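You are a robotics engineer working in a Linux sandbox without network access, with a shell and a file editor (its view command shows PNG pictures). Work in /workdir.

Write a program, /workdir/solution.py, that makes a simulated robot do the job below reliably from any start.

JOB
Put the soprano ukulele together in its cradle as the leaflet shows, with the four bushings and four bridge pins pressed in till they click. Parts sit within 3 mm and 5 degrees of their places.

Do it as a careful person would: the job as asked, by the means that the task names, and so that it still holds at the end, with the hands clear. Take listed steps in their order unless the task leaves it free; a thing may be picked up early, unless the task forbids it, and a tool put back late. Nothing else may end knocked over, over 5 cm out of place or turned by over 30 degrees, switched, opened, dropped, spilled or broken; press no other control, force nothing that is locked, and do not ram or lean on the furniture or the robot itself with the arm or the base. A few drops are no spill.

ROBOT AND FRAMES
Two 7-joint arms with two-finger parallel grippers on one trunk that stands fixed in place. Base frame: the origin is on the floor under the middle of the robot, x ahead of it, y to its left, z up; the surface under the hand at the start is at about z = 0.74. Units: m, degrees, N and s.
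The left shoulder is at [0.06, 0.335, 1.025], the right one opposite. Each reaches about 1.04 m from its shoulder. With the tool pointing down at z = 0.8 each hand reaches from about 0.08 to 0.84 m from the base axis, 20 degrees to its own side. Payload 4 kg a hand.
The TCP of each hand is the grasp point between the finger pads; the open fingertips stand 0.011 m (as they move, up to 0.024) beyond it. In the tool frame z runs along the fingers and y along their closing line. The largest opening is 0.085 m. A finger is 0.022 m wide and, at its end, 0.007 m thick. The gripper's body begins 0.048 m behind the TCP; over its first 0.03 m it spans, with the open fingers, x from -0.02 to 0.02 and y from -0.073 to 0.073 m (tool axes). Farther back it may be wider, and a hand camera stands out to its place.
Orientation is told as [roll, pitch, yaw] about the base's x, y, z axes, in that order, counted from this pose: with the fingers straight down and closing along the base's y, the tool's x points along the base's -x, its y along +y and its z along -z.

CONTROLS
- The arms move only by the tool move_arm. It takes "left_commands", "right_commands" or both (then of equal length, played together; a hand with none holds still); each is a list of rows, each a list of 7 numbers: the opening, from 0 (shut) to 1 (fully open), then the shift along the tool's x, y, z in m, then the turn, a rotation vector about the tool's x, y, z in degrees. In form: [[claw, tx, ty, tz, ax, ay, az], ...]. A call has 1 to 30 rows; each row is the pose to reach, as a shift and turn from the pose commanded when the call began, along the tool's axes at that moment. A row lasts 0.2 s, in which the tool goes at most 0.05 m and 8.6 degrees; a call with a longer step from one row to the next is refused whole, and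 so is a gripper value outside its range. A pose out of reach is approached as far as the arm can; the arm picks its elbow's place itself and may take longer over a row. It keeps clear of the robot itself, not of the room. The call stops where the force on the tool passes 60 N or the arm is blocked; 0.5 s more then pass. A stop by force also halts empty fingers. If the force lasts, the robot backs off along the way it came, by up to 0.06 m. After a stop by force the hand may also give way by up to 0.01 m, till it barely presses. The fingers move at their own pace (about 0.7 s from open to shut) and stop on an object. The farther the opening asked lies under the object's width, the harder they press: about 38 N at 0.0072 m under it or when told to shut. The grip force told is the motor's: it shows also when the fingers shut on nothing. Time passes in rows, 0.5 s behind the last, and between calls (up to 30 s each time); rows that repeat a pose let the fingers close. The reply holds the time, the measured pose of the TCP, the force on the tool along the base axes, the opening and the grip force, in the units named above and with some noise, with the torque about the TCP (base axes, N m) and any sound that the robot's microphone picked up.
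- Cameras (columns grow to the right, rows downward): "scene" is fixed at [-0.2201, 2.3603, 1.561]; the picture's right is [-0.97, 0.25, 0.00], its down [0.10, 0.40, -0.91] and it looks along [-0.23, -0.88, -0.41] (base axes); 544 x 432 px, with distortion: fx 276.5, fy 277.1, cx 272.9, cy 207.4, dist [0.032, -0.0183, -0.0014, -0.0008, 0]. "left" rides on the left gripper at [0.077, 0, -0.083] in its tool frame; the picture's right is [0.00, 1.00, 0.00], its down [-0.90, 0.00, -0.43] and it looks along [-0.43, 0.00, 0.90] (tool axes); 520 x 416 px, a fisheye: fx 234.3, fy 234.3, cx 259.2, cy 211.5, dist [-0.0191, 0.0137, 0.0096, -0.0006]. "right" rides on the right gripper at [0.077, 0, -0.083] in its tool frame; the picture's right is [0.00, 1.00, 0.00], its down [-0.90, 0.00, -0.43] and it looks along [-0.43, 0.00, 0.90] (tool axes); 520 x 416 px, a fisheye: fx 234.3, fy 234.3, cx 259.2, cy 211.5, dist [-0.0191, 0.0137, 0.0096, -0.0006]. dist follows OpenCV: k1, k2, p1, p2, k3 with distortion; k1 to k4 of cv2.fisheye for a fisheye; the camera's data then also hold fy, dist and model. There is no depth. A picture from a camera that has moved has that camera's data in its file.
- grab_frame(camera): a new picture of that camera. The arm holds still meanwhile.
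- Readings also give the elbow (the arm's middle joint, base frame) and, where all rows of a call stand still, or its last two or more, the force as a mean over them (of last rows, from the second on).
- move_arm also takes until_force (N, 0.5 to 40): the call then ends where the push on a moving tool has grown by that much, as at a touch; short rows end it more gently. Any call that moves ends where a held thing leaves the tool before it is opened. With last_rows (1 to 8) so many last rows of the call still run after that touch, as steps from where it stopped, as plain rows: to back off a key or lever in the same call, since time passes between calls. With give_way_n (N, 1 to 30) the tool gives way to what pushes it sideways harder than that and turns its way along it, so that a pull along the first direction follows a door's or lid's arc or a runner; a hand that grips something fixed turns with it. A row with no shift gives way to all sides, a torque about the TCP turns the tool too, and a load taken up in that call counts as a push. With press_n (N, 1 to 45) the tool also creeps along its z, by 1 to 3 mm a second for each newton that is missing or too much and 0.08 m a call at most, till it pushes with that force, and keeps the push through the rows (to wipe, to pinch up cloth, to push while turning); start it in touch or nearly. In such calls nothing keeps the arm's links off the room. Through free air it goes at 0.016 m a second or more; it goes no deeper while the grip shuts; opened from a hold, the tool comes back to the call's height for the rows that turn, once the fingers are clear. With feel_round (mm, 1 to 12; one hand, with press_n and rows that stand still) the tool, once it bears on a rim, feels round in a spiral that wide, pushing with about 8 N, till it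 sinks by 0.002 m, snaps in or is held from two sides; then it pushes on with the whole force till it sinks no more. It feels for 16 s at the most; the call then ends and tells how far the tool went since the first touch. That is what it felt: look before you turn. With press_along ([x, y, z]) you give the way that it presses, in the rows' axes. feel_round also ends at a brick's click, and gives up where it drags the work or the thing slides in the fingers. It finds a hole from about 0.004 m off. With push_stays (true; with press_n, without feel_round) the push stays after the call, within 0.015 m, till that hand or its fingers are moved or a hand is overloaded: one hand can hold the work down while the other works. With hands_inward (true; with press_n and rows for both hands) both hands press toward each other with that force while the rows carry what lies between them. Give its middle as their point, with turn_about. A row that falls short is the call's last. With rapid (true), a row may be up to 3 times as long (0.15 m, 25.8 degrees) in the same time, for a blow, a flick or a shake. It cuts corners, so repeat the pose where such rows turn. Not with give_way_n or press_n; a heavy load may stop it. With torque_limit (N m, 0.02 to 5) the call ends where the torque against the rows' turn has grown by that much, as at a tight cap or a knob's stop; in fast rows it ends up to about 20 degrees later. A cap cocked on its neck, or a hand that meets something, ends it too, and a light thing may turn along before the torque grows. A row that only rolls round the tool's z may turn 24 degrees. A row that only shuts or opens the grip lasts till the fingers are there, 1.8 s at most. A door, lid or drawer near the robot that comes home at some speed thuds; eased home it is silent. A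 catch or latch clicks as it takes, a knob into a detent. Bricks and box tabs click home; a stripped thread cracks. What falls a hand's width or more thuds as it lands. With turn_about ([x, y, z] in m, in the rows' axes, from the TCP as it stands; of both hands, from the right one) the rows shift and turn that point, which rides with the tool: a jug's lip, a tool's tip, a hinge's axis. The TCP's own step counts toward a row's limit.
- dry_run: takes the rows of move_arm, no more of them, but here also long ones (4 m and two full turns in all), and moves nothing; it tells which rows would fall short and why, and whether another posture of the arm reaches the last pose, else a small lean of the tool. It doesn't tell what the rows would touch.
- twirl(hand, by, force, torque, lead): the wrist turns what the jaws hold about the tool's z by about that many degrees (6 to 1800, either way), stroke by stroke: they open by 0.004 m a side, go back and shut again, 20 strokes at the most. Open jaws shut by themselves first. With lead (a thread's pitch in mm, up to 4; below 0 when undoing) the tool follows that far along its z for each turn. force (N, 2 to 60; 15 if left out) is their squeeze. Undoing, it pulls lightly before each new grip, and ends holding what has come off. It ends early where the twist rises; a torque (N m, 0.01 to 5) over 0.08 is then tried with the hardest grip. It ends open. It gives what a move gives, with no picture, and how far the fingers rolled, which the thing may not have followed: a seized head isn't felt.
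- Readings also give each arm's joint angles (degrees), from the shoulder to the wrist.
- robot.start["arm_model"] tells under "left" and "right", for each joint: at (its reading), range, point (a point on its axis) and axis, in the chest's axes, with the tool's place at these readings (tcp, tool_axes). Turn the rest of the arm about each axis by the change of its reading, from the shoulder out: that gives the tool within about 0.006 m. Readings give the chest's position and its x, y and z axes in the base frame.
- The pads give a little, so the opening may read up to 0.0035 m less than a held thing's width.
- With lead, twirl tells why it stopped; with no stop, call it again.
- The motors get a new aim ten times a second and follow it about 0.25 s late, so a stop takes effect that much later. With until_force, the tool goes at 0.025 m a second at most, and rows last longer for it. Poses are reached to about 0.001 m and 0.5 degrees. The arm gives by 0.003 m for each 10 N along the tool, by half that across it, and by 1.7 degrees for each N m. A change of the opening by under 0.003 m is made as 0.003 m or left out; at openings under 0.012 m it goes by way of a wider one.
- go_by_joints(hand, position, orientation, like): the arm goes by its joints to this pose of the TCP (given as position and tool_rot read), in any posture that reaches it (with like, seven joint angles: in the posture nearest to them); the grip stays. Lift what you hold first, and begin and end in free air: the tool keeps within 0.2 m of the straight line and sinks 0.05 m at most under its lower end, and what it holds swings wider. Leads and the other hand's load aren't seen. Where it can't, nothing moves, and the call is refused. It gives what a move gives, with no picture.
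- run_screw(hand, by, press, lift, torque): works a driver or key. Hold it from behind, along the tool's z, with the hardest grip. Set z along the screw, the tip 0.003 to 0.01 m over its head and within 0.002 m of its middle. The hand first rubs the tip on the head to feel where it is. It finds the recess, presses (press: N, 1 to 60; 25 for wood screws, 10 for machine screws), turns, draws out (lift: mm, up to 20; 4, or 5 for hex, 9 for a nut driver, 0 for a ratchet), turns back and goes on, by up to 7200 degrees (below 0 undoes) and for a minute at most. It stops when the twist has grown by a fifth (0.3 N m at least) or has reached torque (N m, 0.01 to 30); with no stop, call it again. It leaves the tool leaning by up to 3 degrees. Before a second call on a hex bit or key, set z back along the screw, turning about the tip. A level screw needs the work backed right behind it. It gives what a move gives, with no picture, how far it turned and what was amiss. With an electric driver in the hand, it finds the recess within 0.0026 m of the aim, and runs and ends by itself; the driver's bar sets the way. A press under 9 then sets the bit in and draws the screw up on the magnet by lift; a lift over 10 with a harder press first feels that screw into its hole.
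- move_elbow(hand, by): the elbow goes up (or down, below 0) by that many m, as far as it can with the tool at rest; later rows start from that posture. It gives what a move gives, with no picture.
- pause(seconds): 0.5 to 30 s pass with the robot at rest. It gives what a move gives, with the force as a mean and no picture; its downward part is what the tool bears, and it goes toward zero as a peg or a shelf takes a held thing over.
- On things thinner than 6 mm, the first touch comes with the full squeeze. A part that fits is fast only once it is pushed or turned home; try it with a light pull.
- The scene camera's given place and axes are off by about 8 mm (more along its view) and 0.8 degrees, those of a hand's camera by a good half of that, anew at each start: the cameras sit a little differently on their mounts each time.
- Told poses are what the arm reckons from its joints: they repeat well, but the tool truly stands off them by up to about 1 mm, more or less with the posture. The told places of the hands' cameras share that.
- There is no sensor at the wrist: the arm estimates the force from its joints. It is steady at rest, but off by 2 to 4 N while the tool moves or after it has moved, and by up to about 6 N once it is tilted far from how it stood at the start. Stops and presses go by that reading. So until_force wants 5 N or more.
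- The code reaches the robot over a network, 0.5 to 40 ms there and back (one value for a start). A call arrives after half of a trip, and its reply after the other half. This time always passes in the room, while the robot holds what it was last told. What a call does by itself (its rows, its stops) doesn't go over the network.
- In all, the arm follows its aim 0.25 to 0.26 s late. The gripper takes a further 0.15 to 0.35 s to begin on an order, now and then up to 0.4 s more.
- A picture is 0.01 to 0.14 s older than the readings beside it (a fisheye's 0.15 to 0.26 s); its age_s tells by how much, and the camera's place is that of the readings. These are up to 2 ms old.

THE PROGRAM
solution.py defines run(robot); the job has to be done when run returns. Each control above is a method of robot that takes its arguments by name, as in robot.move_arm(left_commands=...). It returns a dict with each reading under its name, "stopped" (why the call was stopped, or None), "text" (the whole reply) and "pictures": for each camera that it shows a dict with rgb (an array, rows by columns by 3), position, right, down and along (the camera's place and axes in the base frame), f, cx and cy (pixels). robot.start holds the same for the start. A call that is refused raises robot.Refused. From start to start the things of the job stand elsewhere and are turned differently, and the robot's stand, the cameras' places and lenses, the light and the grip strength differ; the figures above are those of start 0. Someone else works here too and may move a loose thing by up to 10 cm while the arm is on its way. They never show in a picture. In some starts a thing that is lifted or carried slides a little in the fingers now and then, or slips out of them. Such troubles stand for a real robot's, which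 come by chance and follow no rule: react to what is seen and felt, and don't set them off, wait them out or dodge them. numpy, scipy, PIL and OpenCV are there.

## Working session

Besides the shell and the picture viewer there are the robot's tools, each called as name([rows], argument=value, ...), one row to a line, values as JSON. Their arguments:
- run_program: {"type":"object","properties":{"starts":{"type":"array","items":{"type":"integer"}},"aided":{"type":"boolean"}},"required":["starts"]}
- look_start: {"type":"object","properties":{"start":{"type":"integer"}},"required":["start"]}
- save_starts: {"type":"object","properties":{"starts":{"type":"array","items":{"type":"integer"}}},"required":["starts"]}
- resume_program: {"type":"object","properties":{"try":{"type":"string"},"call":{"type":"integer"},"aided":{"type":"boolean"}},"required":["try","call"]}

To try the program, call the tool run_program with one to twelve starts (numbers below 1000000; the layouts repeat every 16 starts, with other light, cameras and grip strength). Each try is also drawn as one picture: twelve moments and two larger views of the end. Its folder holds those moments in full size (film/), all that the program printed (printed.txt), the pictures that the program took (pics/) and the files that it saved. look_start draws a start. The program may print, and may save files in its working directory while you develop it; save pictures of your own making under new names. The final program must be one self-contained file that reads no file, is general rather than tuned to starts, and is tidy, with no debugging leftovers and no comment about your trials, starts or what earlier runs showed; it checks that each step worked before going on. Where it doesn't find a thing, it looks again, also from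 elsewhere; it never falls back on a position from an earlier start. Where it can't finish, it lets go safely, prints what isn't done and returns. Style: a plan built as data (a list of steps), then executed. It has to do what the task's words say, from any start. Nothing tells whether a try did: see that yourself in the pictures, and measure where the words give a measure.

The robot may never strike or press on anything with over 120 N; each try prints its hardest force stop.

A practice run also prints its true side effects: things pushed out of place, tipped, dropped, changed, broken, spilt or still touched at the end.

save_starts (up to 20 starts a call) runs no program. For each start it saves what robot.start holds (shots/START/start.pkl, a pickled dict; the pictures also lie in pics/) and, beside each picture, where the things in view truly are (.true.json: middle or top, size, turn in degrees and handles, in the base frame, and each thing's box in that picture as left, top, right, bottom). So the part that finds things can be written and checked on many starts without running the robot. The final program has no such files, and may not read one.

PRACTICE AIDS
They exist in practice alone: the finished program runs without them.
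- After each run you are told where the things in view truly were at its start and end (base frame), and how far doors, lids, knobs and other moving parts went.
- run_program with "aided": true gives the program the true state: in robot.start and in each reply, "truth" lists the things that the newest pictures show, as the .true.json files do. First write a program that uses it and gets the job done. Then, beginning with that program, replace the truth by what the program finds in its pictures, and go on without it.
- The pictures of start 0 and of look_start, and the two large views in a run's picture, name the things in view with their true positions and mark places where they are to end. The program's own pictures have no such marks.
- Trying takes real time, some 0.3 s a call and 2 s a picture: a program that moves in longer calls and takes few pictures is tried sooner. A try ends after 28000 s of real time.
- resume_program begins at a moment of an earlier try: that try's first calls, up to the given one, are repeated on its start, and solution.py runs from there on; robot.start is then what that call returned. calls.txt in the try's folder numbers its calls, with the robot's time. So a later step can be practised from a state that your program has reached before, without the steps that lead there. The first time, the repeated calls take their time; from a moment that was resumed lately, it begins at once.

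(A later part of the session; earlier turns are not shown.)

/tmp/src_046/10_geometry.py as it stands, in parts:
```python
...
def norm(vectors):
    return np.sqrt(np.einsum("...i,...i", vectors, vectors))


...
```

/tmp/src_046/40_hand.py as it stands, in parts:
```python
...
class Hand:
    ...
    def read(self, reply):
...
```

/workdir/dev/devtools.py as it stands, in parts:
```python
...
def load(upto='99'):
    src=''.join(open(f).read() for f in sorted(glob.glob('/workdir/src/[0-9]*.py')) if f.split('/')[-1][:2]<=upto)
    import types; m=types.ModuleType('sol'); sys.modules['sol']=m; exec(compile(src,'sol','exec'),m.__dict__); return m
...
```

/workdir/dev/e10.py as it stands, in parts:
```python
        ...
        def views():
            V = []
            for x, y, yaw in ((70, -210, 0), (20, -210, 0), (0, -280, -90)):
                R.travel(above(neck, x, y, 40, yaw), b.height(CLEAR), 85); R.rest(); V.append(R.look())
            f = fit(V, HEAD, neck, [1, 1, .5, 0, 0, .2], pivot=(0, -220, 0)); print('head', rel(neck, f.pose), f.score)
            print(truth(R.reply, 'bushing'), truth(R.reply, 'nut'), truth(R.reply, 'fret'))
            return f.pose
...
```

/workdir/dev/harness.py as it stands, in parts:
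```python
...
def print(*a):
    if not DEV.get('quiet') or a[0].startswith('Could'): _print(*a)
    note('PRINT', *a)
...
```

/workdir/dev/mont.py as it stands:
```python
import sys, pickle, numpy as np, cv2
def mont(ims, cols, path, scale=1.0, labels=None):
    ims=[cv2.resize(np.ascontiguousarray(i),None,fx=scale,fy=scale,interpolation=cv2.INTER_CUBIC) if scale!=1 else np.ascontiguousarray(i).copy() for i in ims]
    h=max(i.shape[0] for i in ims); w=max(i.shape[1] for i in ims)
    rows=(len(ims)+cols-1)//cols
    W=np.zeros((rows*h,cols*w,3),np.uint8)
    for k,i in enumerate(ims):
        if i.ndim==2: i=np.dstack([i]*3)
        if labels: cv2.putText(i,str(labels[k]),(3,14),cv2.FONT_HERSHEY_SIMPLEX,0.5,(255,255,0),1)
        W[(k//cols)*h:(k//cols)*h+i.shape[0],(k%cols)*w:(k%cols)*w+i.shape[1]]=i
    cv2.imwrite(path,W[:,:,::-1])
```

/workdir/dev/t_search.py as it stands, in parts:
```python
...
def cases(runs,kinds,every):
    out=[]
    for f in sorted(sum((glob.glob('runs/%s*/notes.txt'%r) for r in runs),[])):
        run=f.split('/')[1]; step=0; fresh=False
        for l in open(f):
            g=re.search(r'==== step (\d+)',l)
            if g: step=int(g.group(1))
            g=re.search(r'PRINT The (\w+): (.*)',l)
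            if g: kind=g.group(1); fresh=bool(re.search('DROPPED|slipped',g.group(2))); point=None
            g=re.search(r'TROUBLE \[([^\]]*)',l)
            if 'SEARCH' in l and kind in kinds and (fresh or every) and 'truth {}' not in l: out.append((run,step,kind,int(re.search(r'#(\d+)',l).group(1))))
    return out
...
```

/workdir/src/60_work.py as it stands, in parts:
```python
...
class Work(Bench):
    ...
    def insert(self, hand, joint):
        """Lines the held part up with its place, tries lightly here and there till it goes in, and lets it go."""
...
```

run_program(starts=[96,97,99,101,103,104,105,107], aided=true)

```text
start 96: the program ran to its end; ended at 8701 s after 4499 calls; force stops 0; side effects: patch yellow b was pushed out of place; patch yellow a was pushed out of place; patch green a was pushed out of place; patch yellow lead was pushed out of place; picture: runs/047_start96/film.png
truly, at the start (base frame, m): ukulele neck middle [0.64, -0.123, 0.77], turned -175.0 degrees; fretboard middle [0.735, 0.121, 0.765], turned -90.0 degrees; bone nut middle [0.725, -0.365, 0.766], turned -90.0 degrees; bridge middle [0.72, 0.3, 0.765], turned -90.0 degrees; bone saddle middle [0.56, 0.26, 0.766], turned -90.0 degrees; bridge pin middle [0.533, 0.374, 0.743], turned -163.0 degrees; bridge pin middle [0.466, 0.342, 0.743], turned 66.0 degrees; bridge pin middle [0.46, 0.261, 0.743], turned 117.0 degrees; tuner bushing middle [0.53, -0.33, 0.764], turned -90.0 degrees; tuner bushing middle [0.56, -0.375, 0.764], turned -90.0 degrees; tuner bushing middle [0.59, -0.33, 0.764], turned -90.0 degrees; tuner bushing middle [0.62, -0.375, 0.764], turned -90.0 degrees; soprano ukulele body middle [0.583, 0.105, 0.784], turned -90.0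 degrees; ukulele workboard middle [0.635, -0.03, 0.767], turned -90.0 degrees
truly, at the end (base frame, m): ukulele neck middle [0.585, -0.143, 0.794], turned -90.0 degrees; fretboard middle [0.584, -0.08, 0.81], turned -89.0 degrees; bone nut middle [0.618, -0.162, 0.77], turned -89.0 degrees; bridge middle [0.581, 0.166, 0.812], turned -89.0 degrees; bone saddle middle [0.582, 0.159, 0.816], turned 91.0 degrees; bridge pin middle [0.588, 0.171, 0.812], turned 94.0 degrees; bridge pin middle [0.601, 0.171, 0.812], turned 81.0 degrees; bridge pin middle [0.575, 0.171, 0.812], turned -13.0 degrees; tuner bushing middle [0.601, -0.257, 0.808], turned 132.0 degrees; tuner bushing middle [0.545, -0.236, 0.756], turned -91.0 degrees; tuner bushing middle [0.601, -0.222, 0.808], turned -90.0 degrees; tuner bushing middle [0.569, -0.222, 0.808], turned -90.0 degrees; yellow lead middle [0.486, 0.475, 0.745]; yellow plug middle [0.454, 0.357, 0.747], turned 22.0 degrees; blue plug middle [0.415, 0.613, 0.747], turned 31.0 degrees; blue plug middle [0.455, 0.613, 0.747], turned 170.0 degrees
Could not fit the nut: it went wrong every time.
Could not fit the nut: it went wrong every time.
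Could not fit bushing 4: it went wrong every time.
Could not fit bushing 4: it went wrong every time.
Could not fit pin 4: it went wrong every time.
Could not fit pin 4: it went wrong every time.
Could not check the nut and the fretboard: 'NoneType' object has no attribute 'pose'.
Could not check the nut and the fretboard: 'NoneType' object has no attribute 'pose'.

start 97: the program ran to its end; ended at 11323 s after 5115 calls; force stops 0; side effects: patch yellow b was pushed out of place; patch yellow lead was pushed out of place; picture: runs/047_start97/film.png
truly, at the start (base frame, m): ukulele neck middle [0.778, -0.225, 0.779], turned -90.0 degrees; fretboard middle [0.785, 0.071, 0.765], turned -90.0 degrees; bone nut middle [0.775, -0.415, 0.766], turned -90.0 degrees; bridge middle [0.77, 0.25, 0.765], turned -90.0 degrees; bone saddle middle [0.61, 0.21, 0.766], turned -90.0 degrees; bridge pin middle [0.504, 0.289, 0.743], turned 54.0 degrees; tuner bushing middle [0.58, -0.38, 0.764], turned -90.0 degrees; tuner bushing middle [0.61, -0.425, 0.764], turned -90.0 degrees; tuner bushing middle [0.64, -0.38, 0.764], turned -90.0 degrees; tuner bushing middle [0.67, -0.425, 0.764], turned -90.0 degrees; soprano ukulele body middle [0.633, 0.055, 0.784], turned -90.0 degrees; ukulele workboard middle [0.685, -0.08, 0.767], turned -90.0 degrees
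truly, at the end (base frame, m): ukulele neck middle [0.634, -0.191, 0.794], turned -90.0 degrees; fretboard middle [0.634, -0.128, 0.81], turned -89.0 degrees; bone nut middle [0.609, -0.236, 0.756], turned -5.0 degrees; bridge middle [0.631, 0.118, 0.812], turned -89.0 degrees; bone saddle middle [0.631, 0.111, 0.816], turned 91.0 degrees; bridge pin middle [0.628, 0.201, 0.756], turned -80.0 degrees; bridge pin middle [0.624, 0.123, 0.812], turned -12.0 degrees; bridge pin middle [0.637, 0.123, 0.812], turned 80.0 degrees; bridge pin middle [0.65, 0.124, 0.812], turned -100.0 degrees; tuner bushing middle [0.596, -0.287, 0.756], turned 91.0 degrees; tuner bushing middle [0.617, -0.316, 0.756], turned -88.0 degrees; tuner bushing middle [0.651, -0.27, 0.808], turned -88.0 degrees; tuner bushing middle [0.619, -0.27, 0.808], turned -90.0 degrees; red plug middle [0.365, 0.563, 0.747], turned 171.0 degrees; blue plug middle [0.465, 0.563, 0.747], turned 38.0 degrees; red plug middle [0.325, 0.563, 0.747], turned 13.0 degrees
Could not fit the nut: it went wrong every time.
Could not fit the nut: it went wrong every time.
Could not fit bushing 3: it went wrong every time.
Could not fit bushing 3: it went wrong every time.
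Could not fit bushing 4: it went wrong every time.
Could not fit bushing 4: it went wrong every time.
Could not fit pin 4: it went wrong every time.
Could not fit pin 4: it went wrong every time.
Could not check the nut and the fretboard: 'NoneType' object has no attribute 'pose'.
Could not check the nut and the fretboard: 'NoneType' object has no attribute 'pose'.

start 99: the program ran to its end; ended at 3581 s after 1945 calls; force stops 0; side effects: patch yellow b was pushed out of place; picture: runs/047_start99/film.png
truly, at the start (base frame, m): ukulele neck middle [0.728, -0.175, 0.779], turned -90.0 degrees; fretboard middle [0.735, 0.121, 0.765], turned -90.0 degrees; bone nut middle [0.725, -0.365, 0.766], turned -90.0 degrees; bridge middle [0.72, 0.3, 0.765], turned -90.0 degrees; bone saddle middle [0.56, 0.26, 0.766], turned -90.0 degrees; bridge pin middle [0.583, 0.4, 0.743], turned 62.0 degrees; bridge pin middle [0.455, 0.364, 0.743], turned 66.0 degrees; bridge pin middle [0.65, 0.345, 0.756], turned -9.0 degrees; tuner bushing middle [0.53, -0.33, 0.764], turned -90.0 degrees; tuner bushing middle [0.56, -0.375, 0.764], turned -90.0 degrees; tuner bushing middle [0.62, -0.375, 0.764], turned -90.0 degrees; soprano ukulele body middle [0.583, 0.105, 0.784], turned -90.0 degrees; ukulele workboard middle [0.635, -0.03, 0.767], turned -90.0 degrees
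truly, at the end (base frame, m): ukulele neck middle [0.559, -0.081, 0.794], turned -92.0 degrees; fretboard middle [0.562, -0.019, 0.81], turned -92.0 degrees; bone nut middle [0.559, -0.127, 0.813], turned 88.0 degrees; bridge middle [0.413, 0.17, 0.744], turned -90.0 degrees; bone saddle middle [0.547, 0.329, 0.766], turned -92.0 degrees; bridge pin middle [0.566, 0.429, 0.743], turned -88.0 degrees; bridge pin middle [0.591, 0.427, 0.743], turned 70.0 degrees; bridge pin middle [0.643, 0.411, 0.756], turned 79.0 degrees; tuner bushing middle [0.572, -0.196, 0.808], turned -26.0 degrees; tuner bushing middle [0.591, -0.143, 0.756], turned 166.0 degrees; tuner bushing middle [0.573, -0.161, 0.808], turned -92.0 degrees; tuner bushing middle [0.541, -0.16, 0.808], turned -92.0 degrees; blue plug middle [0.415, 0.613, 0.747], turned 31.0 degrees; blue plug middle [0.455, 0.613, 0.747], turned 170.0 degrees; green plug middle [0.485, 0.613, 0.747], turned 130.0 degrees; red plug middle [0.315, 0.613, 0.747], turned 170.0 degrees
Could not fit bushing 4: it went wrong every time.
Could not fit bushing 4: it went wrong every time.
Could not fit the bridge: the left hand did not get where it was sent.
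Could not fit the bridge: it went wrong every time.

start 101: the program ran to its end; ended at 12365 s after 6327 calls; force stops 0; side effects: patch yellow b was pushed out of place; patch red b was pushed out of place; patch yellow a was pushed out of place; patch red a was pushed out of place; patch yellow lead was pushed out of place; patch red lead was pushed out of place; picture: runs/047_start101/film.png
truly, at the start (base frame, m): ukulele neck middle [0.801, -0.105, 0.77], turned 90.0 degrees; fretboard middle [0.785, 0.221, 0.765], turned -90.0 degrees; bone nut middle [0.775, -0.265, 0.766], turned -90.0 degrees; bridge middle [0.77, 0.4, 0.765], turned -90.0 degrees; bone saddle middle [0.61, 0.36, 0.766], turned -90.0 degrees; bridge pin middle [0.502, 0.391, 0.743], turned 90.0 degrees; bridge pin middle [0.498, 0.451, 0.743], turned -144.0 degrees; soprano ukulele body middle [0.633, 0.205, 0.784], turned -90.0 degrees
truly, at the end (base frame, m): ukulele neck middle [0.637, -0.049, 0.794], turned -90.0 degrees; fretboard middle [0.637, 0.012, 0.81], turned -90.0 degrees; bone nut middle [0.632, -0.081, 0.758], turned -79.0 degrees; bridge middle [0.633, 0.259, 0.812], turned -88.0 degrees; bone saddle middle [0.633, 0.252, 0.816], turned -88.0 degrees; bridge pin middle [0.642, 0.329, 0.765], turned 138.0 degrees; bridge pin middle [0.652, 0.265, 0.812], turned -115.0 degrees; bridge pin middle [0.716, 0.32, 0.756], turned 79.0 degrees; tuner bushing middle [0.653, -0.164, 0.808], turned 113.0 degrees; tuner bushing middle [0.671, -0.123, 0.759], turned 0.0 degrees; tuner bushing middle [0.653, -0.129, 0.808], turned -91.0 degrees; tuner bushing middle [0.621, -0.129, 0.808], turned -89.0 degrees; red lead middle [0.422, 0.412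, 0.75]; red plug middle [0.505, 0.378, 0.748], turned -154.0 degrees; red plug middle [0.508, 0.344, 0.748], turned -134.0 degrees; blue plug middle [0.466, 0.712, 0.747], turned 14.0 degrees
Could not fit the neck: it went wrong every time.
Could not fit the nut: it went wrong every time.
Could not fit the nut: it went wrong every time.
Could not fit bushing 4: it went wrong every time.
Could not fit bushing 4: it went wrong every time.
Could not fit pin 2: it went wrong every time.
Could not fit pin 2: it went wrong every time.
Could not fit pin 3: it went wrong every time.
Could not fit pin 3: it went wrong every time.
Could not fit pin 4: it went wrong every time.
Could not fit pin 4: it went wrong every time.
Could not check the nut and the fretboard: 'NoneType' object has no attribute 'pose'.
Could not check the nut and the fretboard: 'NoneType' object has no attribute 'pose'.

start 103: the program ran to its end; ended at 7310 s after 3160 calls; force stops 0; side effects: patch yellow b was pushed out of place; picture: runs/047_start103/film.png
truly, at the start (base frame, m): ukulele neck middle [0.695, -0.096, 0.77], turned -173.0 degrees; fretboard middle [0.785, 0.17, 0.765], turned -90.0 degrees; bone nut middle [0.775, -0.315, 0.766], turned -90.0 degrees; bridge middle [0.77, 0.35, 0.765], turned -90.0 degrees; bone saddle middle [0.61, 0.31, 0.766], turned -90.0 degrees; bridge pin middle [0.492, 0.274, 0.743], turned 135.0 degrees; bridge pin middle [0.69, 0.391, 0.756], turned 180.0 degrees; tuner bushing middle [0.61, -0.325, 0.764], turned -90.0 degrees; tuner bushing middle [0.64, -0.28, 0.764], turned -90.0 degrees; soprano ukulele body middle [0.633, 0.155, 0.784], turned -90.0 degrees; ukulele workboard middle [0.685, 0.02, 0.767], turned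 -90.0 degrees
truly, at the end (base frame, m): ukulele neck middle [0.635, -0.091, 0.794], turned -90.0 degrees; fretboard middle [0.635, -0.029, 0.81], turned -89.0 degrees; bone nut middle [0.635, -0.138, 0.81], turned -90.0 degrees; bridge middle [0.632, 0.217, 0.812], turned -89.0 degrees; bone saddle middle [0.633, 0.21, 0.816], turned 91.0 degrees; bridge pin middle [0.652, 0.222, 0.812], turned -1.0 degrees; bridge pin middle [0.631, 0.291, 0.756], turned 124.0 degrees; bridge pin middle [0.639, 0.222, 0.812], turned 168.0 degrees; bridge pin middle [0.626, 0.222, 0.812], turned -6.0 degrees; tuner bushing middle [0.619, -0.206, 0.808], turned 159.0 degrees; tuner bushing middle [0.651, -0.206, 0.808], turned -21.0 degrees; tuner bushing middle [0.651, -0.171, 0.808], turned -90.0 degrees; tuner bushing middle [0.619, -0.171, 0.808], turned -90.0 degrees; red plug middle [0.365, 0.663, 0.747], turned 168.0 degrees; blue plug middle [0.465, 0.663, 0.747], turned 31.0 degrees; red plug middle [0.325, 0.663, 0.747], turned 13.0 degrees
Could not fit pin 3: it went wrong every time.
Could not fit pin 4: it went wrong every time.
Could not fit pin 4: it went wrong every time.

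start 104: the program ran to its end; ended at 2201 s after 1318 calls; force stops 0; side effects: none; picture: runs/047_start104/film.png
truly, at the start (base frame, m): ukulele neck middle [0.778, -0.126, 0.779], turned -90.0 degrees; fretboard middle [0.785, 0.17, 0.765], turned -90.0 degrees; bone nut middle [0.775, -0.315, 0.766], turned -90.0 degrees; bridge middle [0.77, 0.35, 0.765], turned -90.0 degrees; bone saddle middle [0.61, 0.31, 0.766], turned -90.0 degrees; tuner bushing middle [0.58, -0.28, 0.764], turned -90.0 degrees; tuner bushing middle [0.61, -0.325, 0.764], turned -90.0 degrees; tuner bushing middle [0.64, -0.28, 0.764], turned -90.0 degrees; tuner bushing middle [0.67, -0.325, 0.764], turned -90.0 degrees; soprano ukulele body middle [0.633, 0.155, 0.784], turned -90.0 degrees
truly, at the end (base frame, m): ukulele neck middle [0.633, -0.09, 0.794], turned -90.0 degrees; fretboard middle [0.633, -0.028, 0.81], turned -90.0 degrees; bone nut middle [0.632, -0.137, 0.81], turned -91.0 degrees; bridge middle [0.634, 0.219, 0.812], turned -90.0 degrees; bone saddle middle [0.634, 0.212, 0.818], turned 90.0 degrees; bridge pin middle [0.64, 0.224, 0.812], turned -127.0 degrees; bridge pin middle [0.653, 0.224, 0.812], turned -105.0 degrees; bridge pin middle [0.627, 0.224, 0.812], turned 76.0 degrees; bridge pin middle [0.614, 0.224, 0.812], turned 113.0 degrees; tuner bushing middle [0.617, -0.204, 0.808], turned -24.0 degrees; tuner bushing middle [0.617, -0.169, 0.808], turned -90.0 degrees; tuner bushing middle [0.649, -0.204, 0.808], turned -68.0 degrees; tuner bushing middle [0.649, -0.169, 0.808], turned -90.0 degrees; yellow plug middle [0.395, 0.663, 0.747], turned 119.0 degrees; yellow plug middle [0.435, 0.663, 0.747], turned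 168.0 degrees; red plug middle [0.365, 0.663, 0.747], turned 171.0 degrees
truly, parts that move: care kit box right side turns from 90 (shut) to 0 (open) degrees: 0 at the start, 0 to 0 on the way, 0 at the end

start 105: the program ran to its end; ended at 6547 s after 3400 calls; force stops 0; side effects: none; picture: runs/047_start105/film.png
truly, at the start (base frame, m): ukulele neck middle [0.728, -0.176, 0.779], turned -90.0 degrees; fretboard middle [0.735, 0.12, 0.765], turned -90.0 degrees; bone nut middle [0.725, -0.365, 0.766], turned -90.0 degrees; bridge middle [0.72, 0.3, 0.765], turned -90.0 degrees; bone saddle middle [0.56, 0.26, 0.766], turned -90.0 degrees; bridge pin middle [0.534, 0.368, 0.743], turned -48.0 degrees; bridge pin middle [0.468, 0.33, 0.743], turned 67.0 degrees; bridge pin middle [0.471, 0.384, 0.743], turned -129.0 degrees; tuner bushing middle [0.53, -0.33, 0.764], turned -90.0 degrees; tuner bushing middle [0.56, -0.375, 0.764], turned -90.0 degrees; tuner bushing middle [0.59, -0.33, 0.764], turned -90.0 degrees; tuner bushing middle [0.62, -0.375, 0.764], turned -90.0 degrees; soprano ukulele body middle [0.583, 0.105, 0.784], turned -90.0 degrees; ukulele workboard middle [0.635, -0.03, 0.767], turned -90.0 degrees
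truly, at the end (base frame, m): ukulele neck middle [0.582, -0.141, 0.794], turned -90.0 degrees; fretboard middle [0.582, -0.079, 0.81], turned -90.0 degrees; bone nut middle [0.568, -0.139, 0.758], turned -86.0 degrees; bridge middle [0.584, 0.167, 0.812], turned -90.0 degrees; bridge pin middle [0.565, 0.172, 0.812], turned -75.0 degrees; bridge pin middle [0.591, 0.172, 0.812], turned 109.0 degrees; bridge pin middle [0.604, 0.172, 0.812], turned 67.0 degrees; bridge pin middle [0.578, 0.172, 0.812], turned -157.0 degrees; tuner bushing middle [0.565, -0.256, 0.808], turned -92.0 degrees; tuner bushing middle [0.597, -0.256, 0.808], turned -155.0 degrees; tuner bushing middle [0.597, -0.221, 0.808], turned -91.0 degrees; tuner bushing middle [0.565, -0.221, 0.808], turned -91.0 degrees; yellow plug middle [0.385, 0.613, 0.747], turned 168.0 degrees; blue plug middle [0.415, 0.613, 0.747], turned 31.0 degrees; yellow plug middle [0.345, 0.613, 0.747], turned 119.0 degrees; blue plug middle [0.455, 0.613, 0.747], turned 170.0 degrees
truly, parts that move: care kit box inner wall turns from 90 (shut) to 0 (open) degrees: 0 at the start, 0 to 0 on the way, 0 at the end; care kit box lid turns from 90 (shut) to 0 (open) degrees: 0 at the start, 0 to 0 on the way, 0 at the end; care kit box right back ear turns from 90 (shut) to 0 (open) degrees: 0 at the start, 0 to 0 on the way, 0 at the end; care kit box right side turns from 90 (shut) to 0 (open) degrees: 0 at the start, 0 to 0 on the way, 0 at the end; care kit box right lid wing turns from 90 (shut) to 0 (open) degrees: 0 at the start, 0 to 0 on the way, 0 at the end; care kit box right front ear turns from 90 (shut) to 0 (open) degrees: -0 at the start, -0 to -0 on the way, -0 at the end
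Could not fit the nut: it went wrong every time.
Could not fit the nut: it went wrong every time.
Could not fit the saddle: it went wrong every time.
Could not fit the saddle: it went wrong every time.
Could not check the nut and the fretboard: 'NoneType' object has no attribute 'pose'.
Could not check the nut and the fretboard: 'NoneType' object has no attribute 'pose'.
Could not check the bridge and the saddle: 'NoneType' object has no attribute 'pose'.
Could not check the bridge and the saddle: 'NoneType' object has no attribute 'pose'.

start 107: the program ran to its end; ended at 4136 s after 1349 calls; force stops 0; side effects: none; picture: runs/047_start107/film.png
truly, at the start (base frame, m): ukulele neck middle [0.728, -0.175, 0.779], turned -90.0 degrees; fretboard middle [0.735, 0.121, 0.765], turned -90.0 degrees; bone nut middle [0.725, -0.365, 0.766], turned -90.0 degrees; bridge middle [0.72, 0.3, 0.765], turned -90.0 degrees; bone saddle middle [0.56, 0.26, 0.766], turned -90.0 degrees; bridge pin middle [0.472, 0.3, 0.743], turned 101.0 degrees; bridge pin middle [0.551, 0.394, 0.743], turned 69.0 degrees; bridge pin middle [0.466, 0.266, 0.743], turned -159.0 degrees; tuner bushing middle [0.53, -0.33, 0.764], turned -90.0 degrees; tuner bushing middle [0.56, -0.375, 0.764], turned -90.0 degrees; tuner bushing middle [0.59, -0.33, 0.764], turned -90.0 degrees; tuner bushing middle [0.62, -0.375, 0.764], turned -90.0 degrees; soprano ukulele body middle [0.583, 0.105, 0.784], turned -90.0 degrees; ukulele workboard middle [0.635, -0.03, 0.767], turned -90.0 degrees; ukulele leaflet middle [0.903, 0.03, 0.873], turned -92.0 degrees
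truly, at the end (base frame, m): ukulele neck middle [0.583, -0.141, 0.794], turned -90.0 degrees; fretboard middle [0.583, -0.079, 0.81], turned -90.0 degrees; bone nut middle [0.582, -0.188, 0.81], turned -90.0 degrees; bridge middle [0.66, 0.238, 0.769], turned -87.0 degrees; bridge pin middle [0.466, 0.266, 0.743], turned -159.0 degrees; tuner bushing middle [0.6, -0.256, 0.808], turned -1.0 degrees; tuner bushing middle [0.568, -0.256, 0.808], turned 113.0 degrees; tuner bushing middle [0.6, -0.221, 0.808], turned -91.0 degrees; tuner bushing middle [0.568, -0.221, 0.808], turned -90.0 degrees; blue lead middle [0.434, 0.717, 0.743]; yellow lead middle [0.365, 0.718, 0.743]; red lead middle [0.294, 0.718, 0.743]; green lead middle [0.506, 0.718, 0.743]; teal t-shirt middle [0.608, -0.68, 0.772], its own corners (two of the hem, then the upper outer ends) [[0.529, -0.685, 0.741], [0.601, -0.676, 0.741], [0.658, -0.779, 0.741], [0.554, -0.604, 0.741]], the middle of its top edge [0.692, -0.703, 0.745], 20% lying open; white lead middle [0.576, 0.718, 0.743]
Could not fit the bridge: it went wrong every time.
Could not fit the bridge: it went wrong every time.
```

```bash
cd /workdir; cat > dev/dig.py <<'E'
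"""dig.py RUN STEP [N]: compact story of a step"""
import sys,re,glob
for f in sorted(glob.glob('runs/%s*/notes.txt'%sys.argv[1])):
    steps=[int(s) for s in sys.argv[2].split(',')]; N=int(sys.argv[3]) if len(sys.argv)>3 else 14; step=-1; out=[]
    for l in open(f):
        g=re.search(r'==== step (\d+)',l)
        if g: step=int(g.group(1))
        if step not in steps: continue
        n,t,r=l[:4].strip(),l[5:11],re.sub(r'\s+',' ',l[12:]).strip().replace('[ ','[').replace('. ',' ').replace('.]',']')
        if r.startswith(('SEARCH','STOCK','BELIEF')):
            r=re.sub(r' views.*','',r).replace('SEARCH','S').replace('BELIEF','B').replace("'",'')
            if r.count('): (')>2 and '[]' not in r:
                import numpy as np
                b=np.array([float(x) for x in re.search(r'\[(-?\d+) (-?\d+) (-?\d+)\]',r).groups()]); T=eval(r[r.index('{'):r.index('}')+1]); k=min(T,key=lambda k:np.linalg.norm(k-b))
                r=r[:r.index('{')]+str((k,T[k]))+r[r.index('}')+1:]
            if r.startswith('B') and out and out[-1].startswith('B') and r[:25]==out[-1][:25]: continue
            out.append(r[:150])
        elif r.startswith('PRINT'): out.append('! '+r.split(':',1)[-1][:40])
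        elif r.startswith(('grip','drag ')): out.append(n+' '+re.sub(r'(\.\d)\d',r'\1',r))
        elif r.startswith('> stopped') and 'touch' not in r and 'push' not in r: out.append(r[:70])
        elif r.startswith(('RECOV','====')): out.append(r[:22])
    print('##',f.split('/')[1],len(out)); print('\n'.join('  '+o for o in out[:N]))
E
python3 dev/dig.py 047_start96 9 22;  python3 dev/dig.py 047_start97 9 14; python3 dev/dig.py 047_start101 9 14;  python3 dev/dig.py 047_start105 9 14
```

```text
## 047_start96 113
  ==== step 9 fit the nu
  197 grip 5.3 0.7 True [140.3 -426.6 -16.6 0.0 -0 179.5 ]
  !  DROPPED.
  S [] truth {(34, -223, -37): (1, 90)} #41
  STOCK [nut [27 -242 2] yaw 91 sure 0.22] truth {(34, -223, -37): (1, 90)} #47
  B nut [27 -242 2] yaw 91 sure 0.22 truth ((34, -223, -37), (1, 90)) #48
  !  it is not where it was seen.
  S [] truth {(34, -223, -37): (1, 90)} #50
  STOCK [nut [27 -243 2] yaw 91 sure 0.21] truth {(34, -223, -37): (1, 90)} #56
  B nut [27 -243 2] yaw 91 sure 0.21 truth ((34, -223, -37), (1, 90)) #57
  !  it is not where it was seen.
  S [] truth {(34, -223, -37): (1, 90)} #59
  STOCK [nut [63 -27 5] yaw 86 sure 0.17] truth {(34, -223, -37): (1, 90)} #69
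  B nut [63 -27 5] yaw 86 sure 0.17 truth ((34, -223, -37), (1, 90)) #70
  !  it is not where it was seen.
  S [nut1 [-32 175 -53] yaw 88 sure 0.18] truth {(34, -223, -37): (1, 90)} #72
  B nut1 [-32 175 -53] yaw 88 sure 0.18 truth ((34, -223, -37), (1, 90)) #74
  !  there is no room for the fingers beside
  S [] truth {(34, -223, -37): (1, 90)} #76
  STOCK [nut [63 -23 5] yaw 89 sure 0.18] truth {(34, -223, -37): (1, 90)} #86
  B nut [63 -23 5] yaw 89 sure 0.18 truth ((34, -223, -37), (1, 90)) #87
  !  it is not where it was seen.
## 047_start97 120
  ==== step 9 fit the nu
  505 grip 5.3 0.5 True [140.1 -426.1 -16.0 -3.1 0.0 179.7]
  > stopped in row 5 (right hand): the held thing left the tool; the com
  !  it slipped out of the fingers.
  S [nut1 [140 -431 -44] yaw 177 sure 0.46] truth {(140, -430, -42): (6, 90)} #55
  B nut1 [140 -431 -41] yaw 178 sure 0.46 truth ((140, -430, -42), (6, 90)) #57
  526 grip 34.4 0.4 True [139.6 -423.3 -24.6 0.8 -2.0 -92.3]
  B nut [0 -198 10] yaw -88 sure 0.46 truth ((-6, -199, 9), (91, 180)) #58
  !  it is not where it was seen.
  S [nut [-5 -199 11] yaw 91 sure 0.55] truth {(-6, -199, 9): (91, 180)} #60
  B nut [-5 -199 11] yaw 91 sure 0.55 truth ((-6, -199, 9), (91, 180)) #62
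  555 grip 5.3 0.1 True [-5.0 -199.1 36.1 0.0 -0.0 91.0]
  !  DROPPED.
  S [nut1 [-25 -247 -53] yaw 91 sure 0.79] truth {(-25, -247, -53): (-89, 90)} #64
## 047_start101 106
  ==== step 9 fit the nu
  1226 grip 5.2 0.1 True [141.4 -426.0 -15.9 -2.4 -0.0 179.5]
  !  DROPPED.
  S [nut [136 -341 -23] yaw 89 sure 0.13] truth {(-10, -242, -51): (7, 0)} #206
  B nut [136 -341 -23] yaw 89 sure 0.13 truth ((-10, -242, -51), (7, 0)) #209
  !  it is not where it was seen.
  S [] truth {(-10, -242, -51): (7, 0)} #211
  STOCK [nut [47 -4 6] yaw 89 sure 0.18] truth {(-10, -242, -51): (7, 0)} #221
  B nut [47 -4 6] yaw 89 sure 0.18 truth ((-10, -242, -51), (7, 0)) #222
  !  it is not where it was seen.
  S [nut1 [-8 193 -52] yaw 89 sure 0.20] truth {(-10, -242, -51): (7, 0)} #224
  B nut1 [-8 193 -52] yaw 89 sure 0.20 truth ((-10, -242, -51), (7, 0)) #228
  !  something is in the way of the fingers.
  S [nut [115 138 -49] yaw 15 sure 0.22] truth {(-10, -242, -51): (7, 0)} #230
## 047_start105 121
  ==== step 9 fit the nu
  200 grip 5.3 0.4 True [142.5 -425.4 -16.3 -0.0 -0 179.3]
  !  DROPPED.
  S [nut [137 -339 -22] yaw 89 sure 0.19] truth {(-15, -200, -49): (4, 0)} #41
  B nut [136 -332 -22] yaw 90 sure 0.19 truth ((-15, -200, -49), (4, 0)) #45
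  229 grip 0.0 0.6 True [136.0 -331.5 3.0 -0 0 90.3]
  !  the fingers closed on nothing.
  S [] truth {(-15, -200, -49): (4, 0)} #47
  STOCK [nut [63 -18 6] yaw 92 sure 0.15] truth {(-15, -200, -49): (4, 0)} #57
  B nut [63 -18 6] yaw 92 sure 0.15 truth ((-15, -200, -49), (4, 0)) #58
  !  it is not where it was seen.
  S [nut1 [-32 175 -53] yaw 89 sure 0.16] truth {(-15, -200, -49): (4, 0)} #60
  B nut1 [-32 175 -53] yaw 89 sure 0.16 truth ((-15, -200, -49), (4, 0)) #62
  !  there is no room for the fingers beside
```

```bash
cd /workdir; cat > dev/t.py <<'E'
import re,glob,collections,numpy as np
N=collections.Counter(); S=[]; starts=collections.defaultdict(lambda:[0,0])
for f in sorted(glob.glob('runs/0[2-4]*/notes.txt')):
    run=f.split('/')[1]; L=open(f).read().split('\n'); st=run.split('start')[1]
    for i,l in enumerate(L):
        g=re.match(r'\s*(\d+)\s+([\d.]+) grip ([\d.]+) \S+ ?(True|False)?',l)
        if g and g.group(4)!='False' and float(g.group(3))>2:
            t0=float(g.group(2)); w=float(g.group(3)); last=(t0,w,int(g.group(1)),l); starts[st][0]+=1; N[round(w)]+=1
        elif g: last=None
        if 'slipped out' in l and 'PRINT' in l and last:
            tr=next((x for x in L[i:i+3] if 'TROUBLE' in x),''); p=re.findall(r'-?[\d.]+',tr.split('TROUBLE')[-1])[:3]
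            S.append((run,l.split('The ')[1].split(':')[0],round(float(l[5:11])-last[0],1),int(l[:4])-last[2],[round(float(x)) for x in p])); starts[st][1]+=1
seen=set()
for s in S:
    k=(s[0].split('start')[1],s[1],s[3])
    if k not in seen: print(*s)
    seen.add(k)
print(dict(starts))
E
python3 dev/t.py
```

```text
Traceback (most recent call last):
  File "/workdir/dev/t.py", line 12, in <module>
    S.append((run,l.split('The ')[1].split(':')[0],round(float(l[5:11])-last[0],1),int(l[:4])-last[2],[round(float(x)) for x in p])); starts[st][1]+=1
                  ~~~~~~~~~~~~~~~^^^
IndexError: list index out of range
```

```bash
cd /workdir; sed -i "s/l.split('The ')\[1\].split(':')\[0\]/l.split('PRINT')[1].split(':')[0].split()[-1]/" dev/t.py; python3 dev/t.py
```

```text
022_start14 2 3.7 3 []
029_start0 nut 1.6 1 [142, -426, -2]
029_start0 nut 6.8 5 [1, -250, 53]
032_start11 pin 4.0 2 [-59, 177, 80]
032_start7 bushing 3.8 2 [-76, -281, 61]
035_start4 pin 8.1 2 [-44, 201, 80]
037_start15 bridge 3.3 2 [-62, 100, 34]
039_start1 fretboard 3.8 2 [31, -52, 40]
039_start11 pin 9.0 4 [-29, 213, 59]
039_start4 saddle 1.4 1 [-23, 200, -5]
039_start7 nut 1.3 1 [142, -425, -4]
041_start0 pin 4.6 2 [39, 242, 37]
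041_start11 bushing 3.3 2 [-36, -360, 43]
041_start11 pin 5.7 3 [-30, 212, 83]
041_start5 bridge 1.6 1 [138, 241, -9]
041_start5 pin 12.0 8 [19, 136, 55]
041_start7 neck 4.5 3 [45, -168, 69]
041_start7 bridge 7.7 6 [0, 107, 38]
041_start9 nut 3.5 2 [31, -331, 46]
043_start4 neck 3.2 2 [-60, -171, 56]
043_start4 bridge 2.8 2 [82, 203, 26]
043_start4 bridge 8.4 6 [1, 109, 38]
044_start107 neck 3.2 2 [64, -175, 69]
044_start110 fretboard 3.8 2 [31, 54, 33]
047_start101 saddle 1.3 1 [-21, 198, -6]
047_start101 pin 3.6 2 [-76, -38, 35]
047_start103 fretboard 4.5 2 [-43, -134, 54]
047_start104 bridge 3.2 2 [73, 166, 36]
047_start104 saddle 4.1 2 [-97, 176, 24]
047_start105 saddle 7.0 2 [-2, 161, 45]
047_start107 fretboard 1.2 1 [-150, -35, -32]
047_start96 pin 4.7 2 [-54, 234, 26]
047_start97 nut 1.7 1 [140, -426, -4]
047_start97 bridge 6.6 2 [14, 195, 33]
047_start97 saddle 1.2 1 [-24, 199, -5]
047_start99 bushing 8.4 6 [59, -220, -19]
{'14': [63, 1], '0': [53, 3], '1': [34, 1], '2': [58, 0], '3': [74, 0], '10': [54, 0], '11': [74, 4], '4': [83, 6], '6': [53, 0], '7': [54, 4], '8': [54, 0], '9': [52, 1], '12': [33, 0], '13': [31, 0], '15': [92, 1], '5': [32, 2], '100': [18, 0], '102': [3, 0], '104': [27, 2], '105': [26, 1], '107': [15, 2], '108': [1, 0], '109': [1, 0], '110': [23, 1], '96': [34, 2], '97': [34, 3], '98': [23, 0], '99': [33, 1], '101': [60, 2], '103': [30, 2]}
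```

```bash
cd /workdir; python3 dev/dig.py 047_start97 9 30 | tail -16; python3 dev/dig.py 047_start96 10,13 24;  python3 dev/dig.py 047_start97 10,12 20
```

```text
  B nut1 [-25 -247 -53] yaw 91 sure 0.79 truth ((-25, -247, -53), (-89, 90)) #64
  !  there is no room for the fingers beside
  S [nut1 [-25 -248 -53] yaw 91 sure 0.79] truth {(-25, -247, -53): (-89, 90)} #66
  B nut1 [-25 -248 -53] yaw 91 sure 0.79 truth ((-25, -247, -53), (-89, 90)) #66
  !  there is no room for the fingers beside
  S [nut [45 -31 5] yaw 100 sure 0.17] truth {(-25, -247, -53): (-89, 90)} #68
  B nut [45 -31 5] yaw 100 sure 0.17 truth ((-25, -247, -53), (-89, 90)) #71
  !  it is not where it was seen.
  S [nut1 [17 180 -53] yaw 90 sure 0.13] truth {(-25, -247, -53): (-89, 90)} #73
  B nut1 [17 180 -53] yaw 90 sure 0.13 truth ((-25, -247, -53), (-89, 90)) #76
  !  it is not where it was seen.
  S [nut1 [30 267 -53] yaw 0 sure 0.12] truth {(-25, -247, -53): (-89, 90)} #78
  B nut1 [30 265 -53] yaw 0 sure 0.12 truth ((-25, -247, -53), (-89, 90)) #81
  !  there is no room for the fingers beside
  S [nut [129 79 -50] yaw 159 sure 0.22] truth {(-25, -247, -53): (-89, 90)} #83
  B nut [129 79 -50] yaw 159 sure 0.22 truth ((-25, -247, -53), (-89, 90)) #86
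## 047_start96 119
  ==== step 10 fit bushi
  1344 grip 12.4 0.4 True [-54.6 -390.5 -20.1 -0.0 -0.0 179.8]
  RECOVERED bushing 1
  !  DROPPED.
  S [bushing [-42 -343 -51] yaw 0 sure 0.60] truth ((-42, -342, -51), (224, 0)) #331
  1366 grip 12.4 0.0 True [-24.9 -435.6 -20.7 -0.0 -0.0 179.8]
  RECOVERED bushing 1
  !  DROPPED.
  S [bushing [-39 -297 -51] yaw 0 sure 0.47] truth ((-39, -296, -51), (-1, 0)) #335
  1388 grip 12.4 -0.7 True [5.3 -390.7 -20.3 -0.0 -0.0 179.8]
  RECOVERED bushing 1
  ==== step 13 fit bushi
  B bushing [-39 -297 -51] yaw 0 sure 0.47 truth ((-17, -280, 1), (0, 0)) #355
  !  there is no room for the fingers beside
  S [bushing [-39 -297 -51] yaw -1 sure 0.36] truth ((-39, -296, -51), (-1, 0)) #357
  B bushing [-39 -297 -51] yaw -1 sure 0.36 truth ((-39, -296, -51), (-1, 0)) #359
  !  there is no room for the fingers beside
  S [] truth {(14, -317, 1): (221, 0), (-39, -296, -51): (-1, 0), (14, -282, 1): (-1, 0), (-18, -281, 1): (0, 0)} #361
  STOCK [bushing1 [-241 574 -62] yaw -84 sure 0.27] truth ((-18, -281, 1), (0, 0)) #379
  B bushing1 [-240 573 -62] yaw -91 sure 0.27 truth ((-18, -281, 1), (0, 0)) #381
  !  something is in the way of the fingers.
  S [] truth {(14, -317, 1): (221, 0), (-39, -296, -51): (-1, 0), (14, -282, 1): (-1, 0), (-18, -281, 1): (0, 0)} #383
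  STOCK [bushing1 [-238 564 -62] yaw 2 sure 0.34] truth ((-18, -281, 1), (0, 0)) #401
  B bushing1 [-238 564 -62] yaw 2 sure 0.34 truth ((-18, -281, 1), (0, 0)) #402
## 047_start97 102
  ==== step 10 fit bushi
  1413 grip 12.4 -0.1 True [-53.8 -390.8 -19.8 -0.0 -0.0 179.9 ]
  RECOVERED bushing 1
  !  DROPPED.
  S [bushing2 [-38 -299 -52] yaw -0 sure 0.45] truth ((-38, -299, -53), (181, 180)) #274
  1435 grip 12.4 -0.2 True [-23.7 -435.7 -19.5 -0.0 -0.0 179.9 ]
  RECOVERED bushing 1
  !  DROPPED.
  S [] truth {(6, -391, -45): (0, 0), (35, -436, -45): (0, 0), (-38, -299, -53): (181, 180), (-17, -327, -53): (2, 0)} #278
  1463 grip 12.4 -0.0 True [6.0 -390.9 -20.2 -0.0 -0.0 179.9 ]
  RECOVERED bushing 1
  ==== step 12 fit bushi
  B bushing2 [-38 -299 -52] yaw -0 sure 0.45 truth ((-38, -299, -53), (181, 180)) #292
  !  there is no room for the fingers beside
  S [bushing2 [-38 -299 -52] yaw 0 sure 0.62] truth ((-38, -299, -53), (181, 180)) #294
  B bushing2 [-38 -299 -52] yaw 0 sure 0.62 truth ((-38, -299, -53), (181, 180)) #294
  !  there is no room for the fingers beside
  S [] truth {(-38, -299, -53): (181, 180), (14, -280, -1): (1, 0), (-18, -280, -1): (-1, 0), (-17, -327, -53): (2, 0)} #296
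  STOCK [bushing1 [-239 574 -62] yaw 3 sure 0.36, bushing1 [-199 573 -62] yaw 5 sure 0.36] truth ((-18, -280, -1), (-1, 0)) #314
  B bushing1 [-237 575 -62] yaw 5 sure 0.36 truth ((-18, -280, -1), (-1, 0)) #315
```

```bash
cd /workdir; python3 dev/dig.py 047_start99 9,10,13 60 | cut -c1-130
```

```text
## 047_start99 125
  ==== step 9 fit the nu
  230 grip 5.2 0.3 True [139.9 -426.9 -16.2 0.0 -0 179.9]
  !  DROPPED.
  S [nut [-57 -202 -50] yaw 2 sure 0.82] truth {(-57, -202, -49): (2, 180)} #46
  B nut [-57 -202 -50] yaw 1 sure 0.82 truth ((-57, -202, -49), (2, 180)) #48
  252 grip 5.2 -0.2 True [-56.7 -202.0 -24.3 -0 -0.0 1.2]
  RECOVERED the nut
  ==== step 10 fit bushi
  301 grip 12.5 -0.8 True [-54.7 -391.3 -19.9 -0.0 0.0 179.8 ]
  !  DROPPED.
  S [bushing [17 -329 1] yaw 0 sure 0.49] truth ((17, -328, 1), (-1, 0)) #56
  323 grip 12.5 -0.4 True [-25.1 -436.4 -20.1 -0.0 -0.0 179.8 ]
  RECOVERED bushing 1
  !  DROPPED.
  S [bushing2 [2 -279 1] yaw -1 sure 0.52] truth ((2, -279, 1), (14, 180)) #60
  344 grip 12.5 -0.3 True [5.2 -391.4 -19.6 -0.0 -0.0 179.8 ]
  RECOVERED bushing 1
  ==== step 13 fit bushi
  B bushing2 [-1 -280 2] yaw -1 sure 0.52 truth ((-1, -279, 1), (14, 180)) #81
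  466 grip 12.5 -0.4 True [4.6 -279.7 25.2 -0.1 0.0 179.8 ]
  !  the right hand did not get where it was
  > stopped in row 5 (right hand): the held thing left the tool; the com
  !  it slipped out of the fingers.
  S [bushing2 [53 -218 -52] yaw 1 sure 0.62] truth ((53, -217, -51), (23, 180)) #83
  B bushing2 [53 -218 -51] yaw 0 sure 0.62 truth ((53, -217, -51), (23, 180)) #85
  490 grip 11.6 0.4 True [58.5 -218.2 -27.8 -0.0 -0.0 179.8 ]
  B bushing1 [-0 -198 12] yaw -90 sure 0.62 truth ((-12, -209, 9), (-3, 2)) #86
  !  it is not where it was seen.
  S [bushing1 [26 -191 -49] yaw 82 sure 0.55] truth ((26, -191, -48), (169, 90)) #88
  B bushing1 [26 -192 -49] yaw 77 sure 0.55 truth ((26, -191, -48), (169, 90)) #90
  519 drag -2.5 [1.8 1.7 4.7] [24.3 -5.8 0 ] [38.7 -194.7 -18.9 1.4 11.9 -13.6]
  !  it had to be drawn out of a corner.
  S [bushing1 [27 -191 -49] yaw -105 sure 0.44] truth ((26, -191, -48), (169, 90)) #92
  B bushing1 [26 -192 -49] yaw -101 sure 0.44 truth ((26, -191, -48), (169, 90)) #94
  539 drag -3.1 [1.4 -1.5 2.8] [24.5 -4.7 0 ] [40.3 -184.2 -18.5 -1.9 11.8 18.6]
  !  it had to be drawn out of a corner.
  S [bushing1 [27 -191 -49] yaw -104 sure 0.42] truth ((26, -191, -48), (167, 90)) #96
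  B bushing1 [24 -191 -51] yaw -98 sure 0.42 truth ((26, -191, -48), (167, 90)) #98
  !  there is no room for the fingers beside
  S [bushing1 [26 -192 -49] yaw -87 sure 0.45] truth ((26, -191, -48), (167, 90)) #100
  B bushing1 [26 -192 -49] yaw -87 sure 0.45 truth ((26, -191, -48), (167, 90)) #101
  !  it is not where it was seen.
  S [] truth {(-12, -245, 1): (63, 0), (26, -191, -48): (167, 90), (-10, -210, 1): (-3, 0), (-42, -209, 1): (-3, 0)} #103
  STOCK [bushing1 [-240 558 -62] yaw 93 sure 0.25] truth ((-42, -209, 1), (-3, 0)) #121
  B bushing1 [-239 556 -62] yaw 90 sure 0.25 truth ((26, -191, -48), (167, 90)) #123
  !  it is not where it was seen.
  S [] truth {(-12, -245, 1): (63, 0), (-42, -209, 1): (-3, 0), (-10, -210, 1): (-3, 0)} #125
  STOCK [bushing1 [-240 558 -62] yaw -92 sure 0.30] truth ((-42, -209, 1), (-3, 0)) #143
  B bushing1 [-240 558 -62] yaw -92 sure 0.30 truth ((26, -191, -48), (167, 90)) #144
  !  it is not where it was seen.
  S [] truth {(-12, -245, 1): (63, 0), (-10, -210, 1): (-3, 0), (-42, -209, 1): (-3, 0)} #146
  STOCK [bushing1 [-200 558 -62] yaw -92 sure 0.27] truth ((26, -191, -48), (167, 90)) #164
  B bushing1 [-200 558 -62] yaw -92 sure 0.27 truth ((26, -191, -48), (167, 90)) #165
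  !  it is not where it was seen.
  S [] truth {(-12, -245, 1): (63, 0), (-10, -210, 1): (-3, 0), (-42, -209, 1): (-3, 0)} #167
  STOCK [bushing1 [-200 558 -62] yaw 90 sure 0.23] truth ((26, -191, -48), (167, 90)) #185
  B bushing1 [-200 555 -62] yaw 90 sure 0.23 truth ((26, -191, -48), (167, 90)) #187
  !  it is not where it was seen.
  S [] truth {(-12, -245, 1): (63, 0), (-10, -210, 1): (-3, 0), (-42, -209, 1): (-3, 0)} #189
  STOCK [bushing1 [26 -192 -49] yaw -107 sure 0.42] truth ((26, -191, -48), (167, 90)) #215
```

```bash
cd /workdir; awk '$1>=464 && $1<=475' runs/047_start99/trace.txt | cut -c1-175; awk '$1>=464 && $1<=475' runs/047_start99/notes.txt | cut -c1-250; python3 - <<'E'
import sys; sys.path.insert(0,'dev')
from devtools import *
LOG,more=pickle.load(open('runs/047_start99/log.pkl','rb')); last=None
for e in LOG:
    for t in e['truth'] or []:
        if t['name'].endswith('ukulele body'):
            c=np.array(t['centre'])*1000
            if last is None or np.linalg.norm(c-last)>2: print(e['n'],e['t'],c,t['yaw']); last=c
E
```

```text
 464  668.5 move_ r rows 4 open 25.3  | pos [ 589.4 -218.6  846.2] rot [   0.2    0.  -180. ] gap 25.2 grip 0 F [-0.7  0.5  2.1] elb 1336 j [ 12  42  -1  82   1  55 -12]
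 465  670.0 move_ r rows 5 open 25.3 {'until_force': 8} | pos [ 589.4 -218.7  832.1] rot [   0.2    0.  -180. ] gap 25.2 grip 0 F [0.4 1.1 1.9] elb 1330 j [ 12  44  -1  83   1
 466  671.5 move_ r rows 2 open 0.0  | pos [ 589.3 -219.1  832.1] rot [  -0.2   -0.1 -180. ] gap 12.5 grip 44 F [ 1.3 -0.7  2.1] elb 1330 j [ 11  44  -1  83   0  53 -12]
 467  672.8 move_ r rows 4 open 0.0 {'until_force': 12} | pos [ 588.9 -218.5  843.2] rot [  -0.1   -0.1 -179.9] gap 12.5 grip 44 F [ 0.   1.5 -4.5] elb 1335 j [ 11  43  -1  83
 468  674.3 move_ r rows 5 open 0.0  | pos [ 565.1 -144.7  860.7] rot [  0.8  -0.3 179.6] gap 12.5 grip 44 F [ 1.5 -7.6 -6.6] elb 1341 j [ 20  41   0  82   1  58 -21]
 469  675.6 move_ r rows 4 open 0.0  | pos [ 565.2 -144.8  861.1] rot [  0.6  -0.3 179.6] gap 12.5 grip 44 F [ 0.6 -7.  -5.9] elb 1342 j [ 20  41   0  82   1  58 -21]
 470  676.7 move_ r rows 3 open 0.0  | pos [ 564.4 -137.8  889.9] rot [  -0.3    0.  -180. ] gap 11.3 grip 44 F [ 1.4  0.4 -1.1] elb 1352 j [ 20  39  -1  80   0  61 -21]
 471  678.7 move_ r rows 7 open 0.0  | pos [ 644.1 -159.3  828.7] rot [   0.3    0.3 -180. ] gap 11.3 grip 44 F [-0.1  2.8  0.7] elb 1286 j [ 16  52   0  66   0  62 -16]
 472  679.9 move_ r rows 6 open 0.0  | pos [ 643.4 -158.7  788.4] rot [  -0.1   -0.4 -180. ] gap 0.0 grip 32 F [-0.6  2.7 -1.9] elb 1266 j [ 16  55   0  68   0  58 -16]
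 473  681.2 move_ r rows 2 open 6.0  | pos [ 643.8 -159.   788.5] rot [  -0.1   -0.4 -179.9] gap 6.1 grip 0 F [-0.5  1.9 -2.5] elb 1266 j [ 16  55   0  67   0  58 -16]
 474  682.3 move_ r rows 3 open 6.0  | pos [ 643.7 -158.6  813.7] rot [  -0.1   -0.3 -179.9] gap 6.1 grip 0 F [-0.2  2.5 -0.2] elb 1278 j [ 16  53   0  66   0  61 -16]
 475  683.2 move_ r rows 2 open 6.0  | pos [ 642.8 -159.1  877.4] rot [  -0.1   -0.3 -180. ] gap 6.1 grip 0 F [ 2.   2.6 -0.2] elb 1302 j [ 16  49   0  63   0  69 -16]
 466  671.5 grip 12.50 -0.43 True [   4.62 -279.79   25.21   -0.1     0.01  179.8 ]
 469  675.6 PRINT The bushing: the right hand did not get where it was sent.
 469  675.6 TROUBLE [ -18.98 -205.85   53.79  179.4    -0.94   -0.47]
 472  679.9    > stopped in row 5 (right hand): the held thing left the tool; the commanded pose is now the measured one
 472  679.9 PRINT The bushing: it slipped out of the fingers.
 472  679.9 TROUBLE [  59.17 -220.03  -18.91 -179.9     0.32    0.63]
0 20.1 [583. 105. 784.] -90.0
82 685.9 [574. 177. 784.] -93.0
353 2895.4 [563. 165. 784.] -90.0
```

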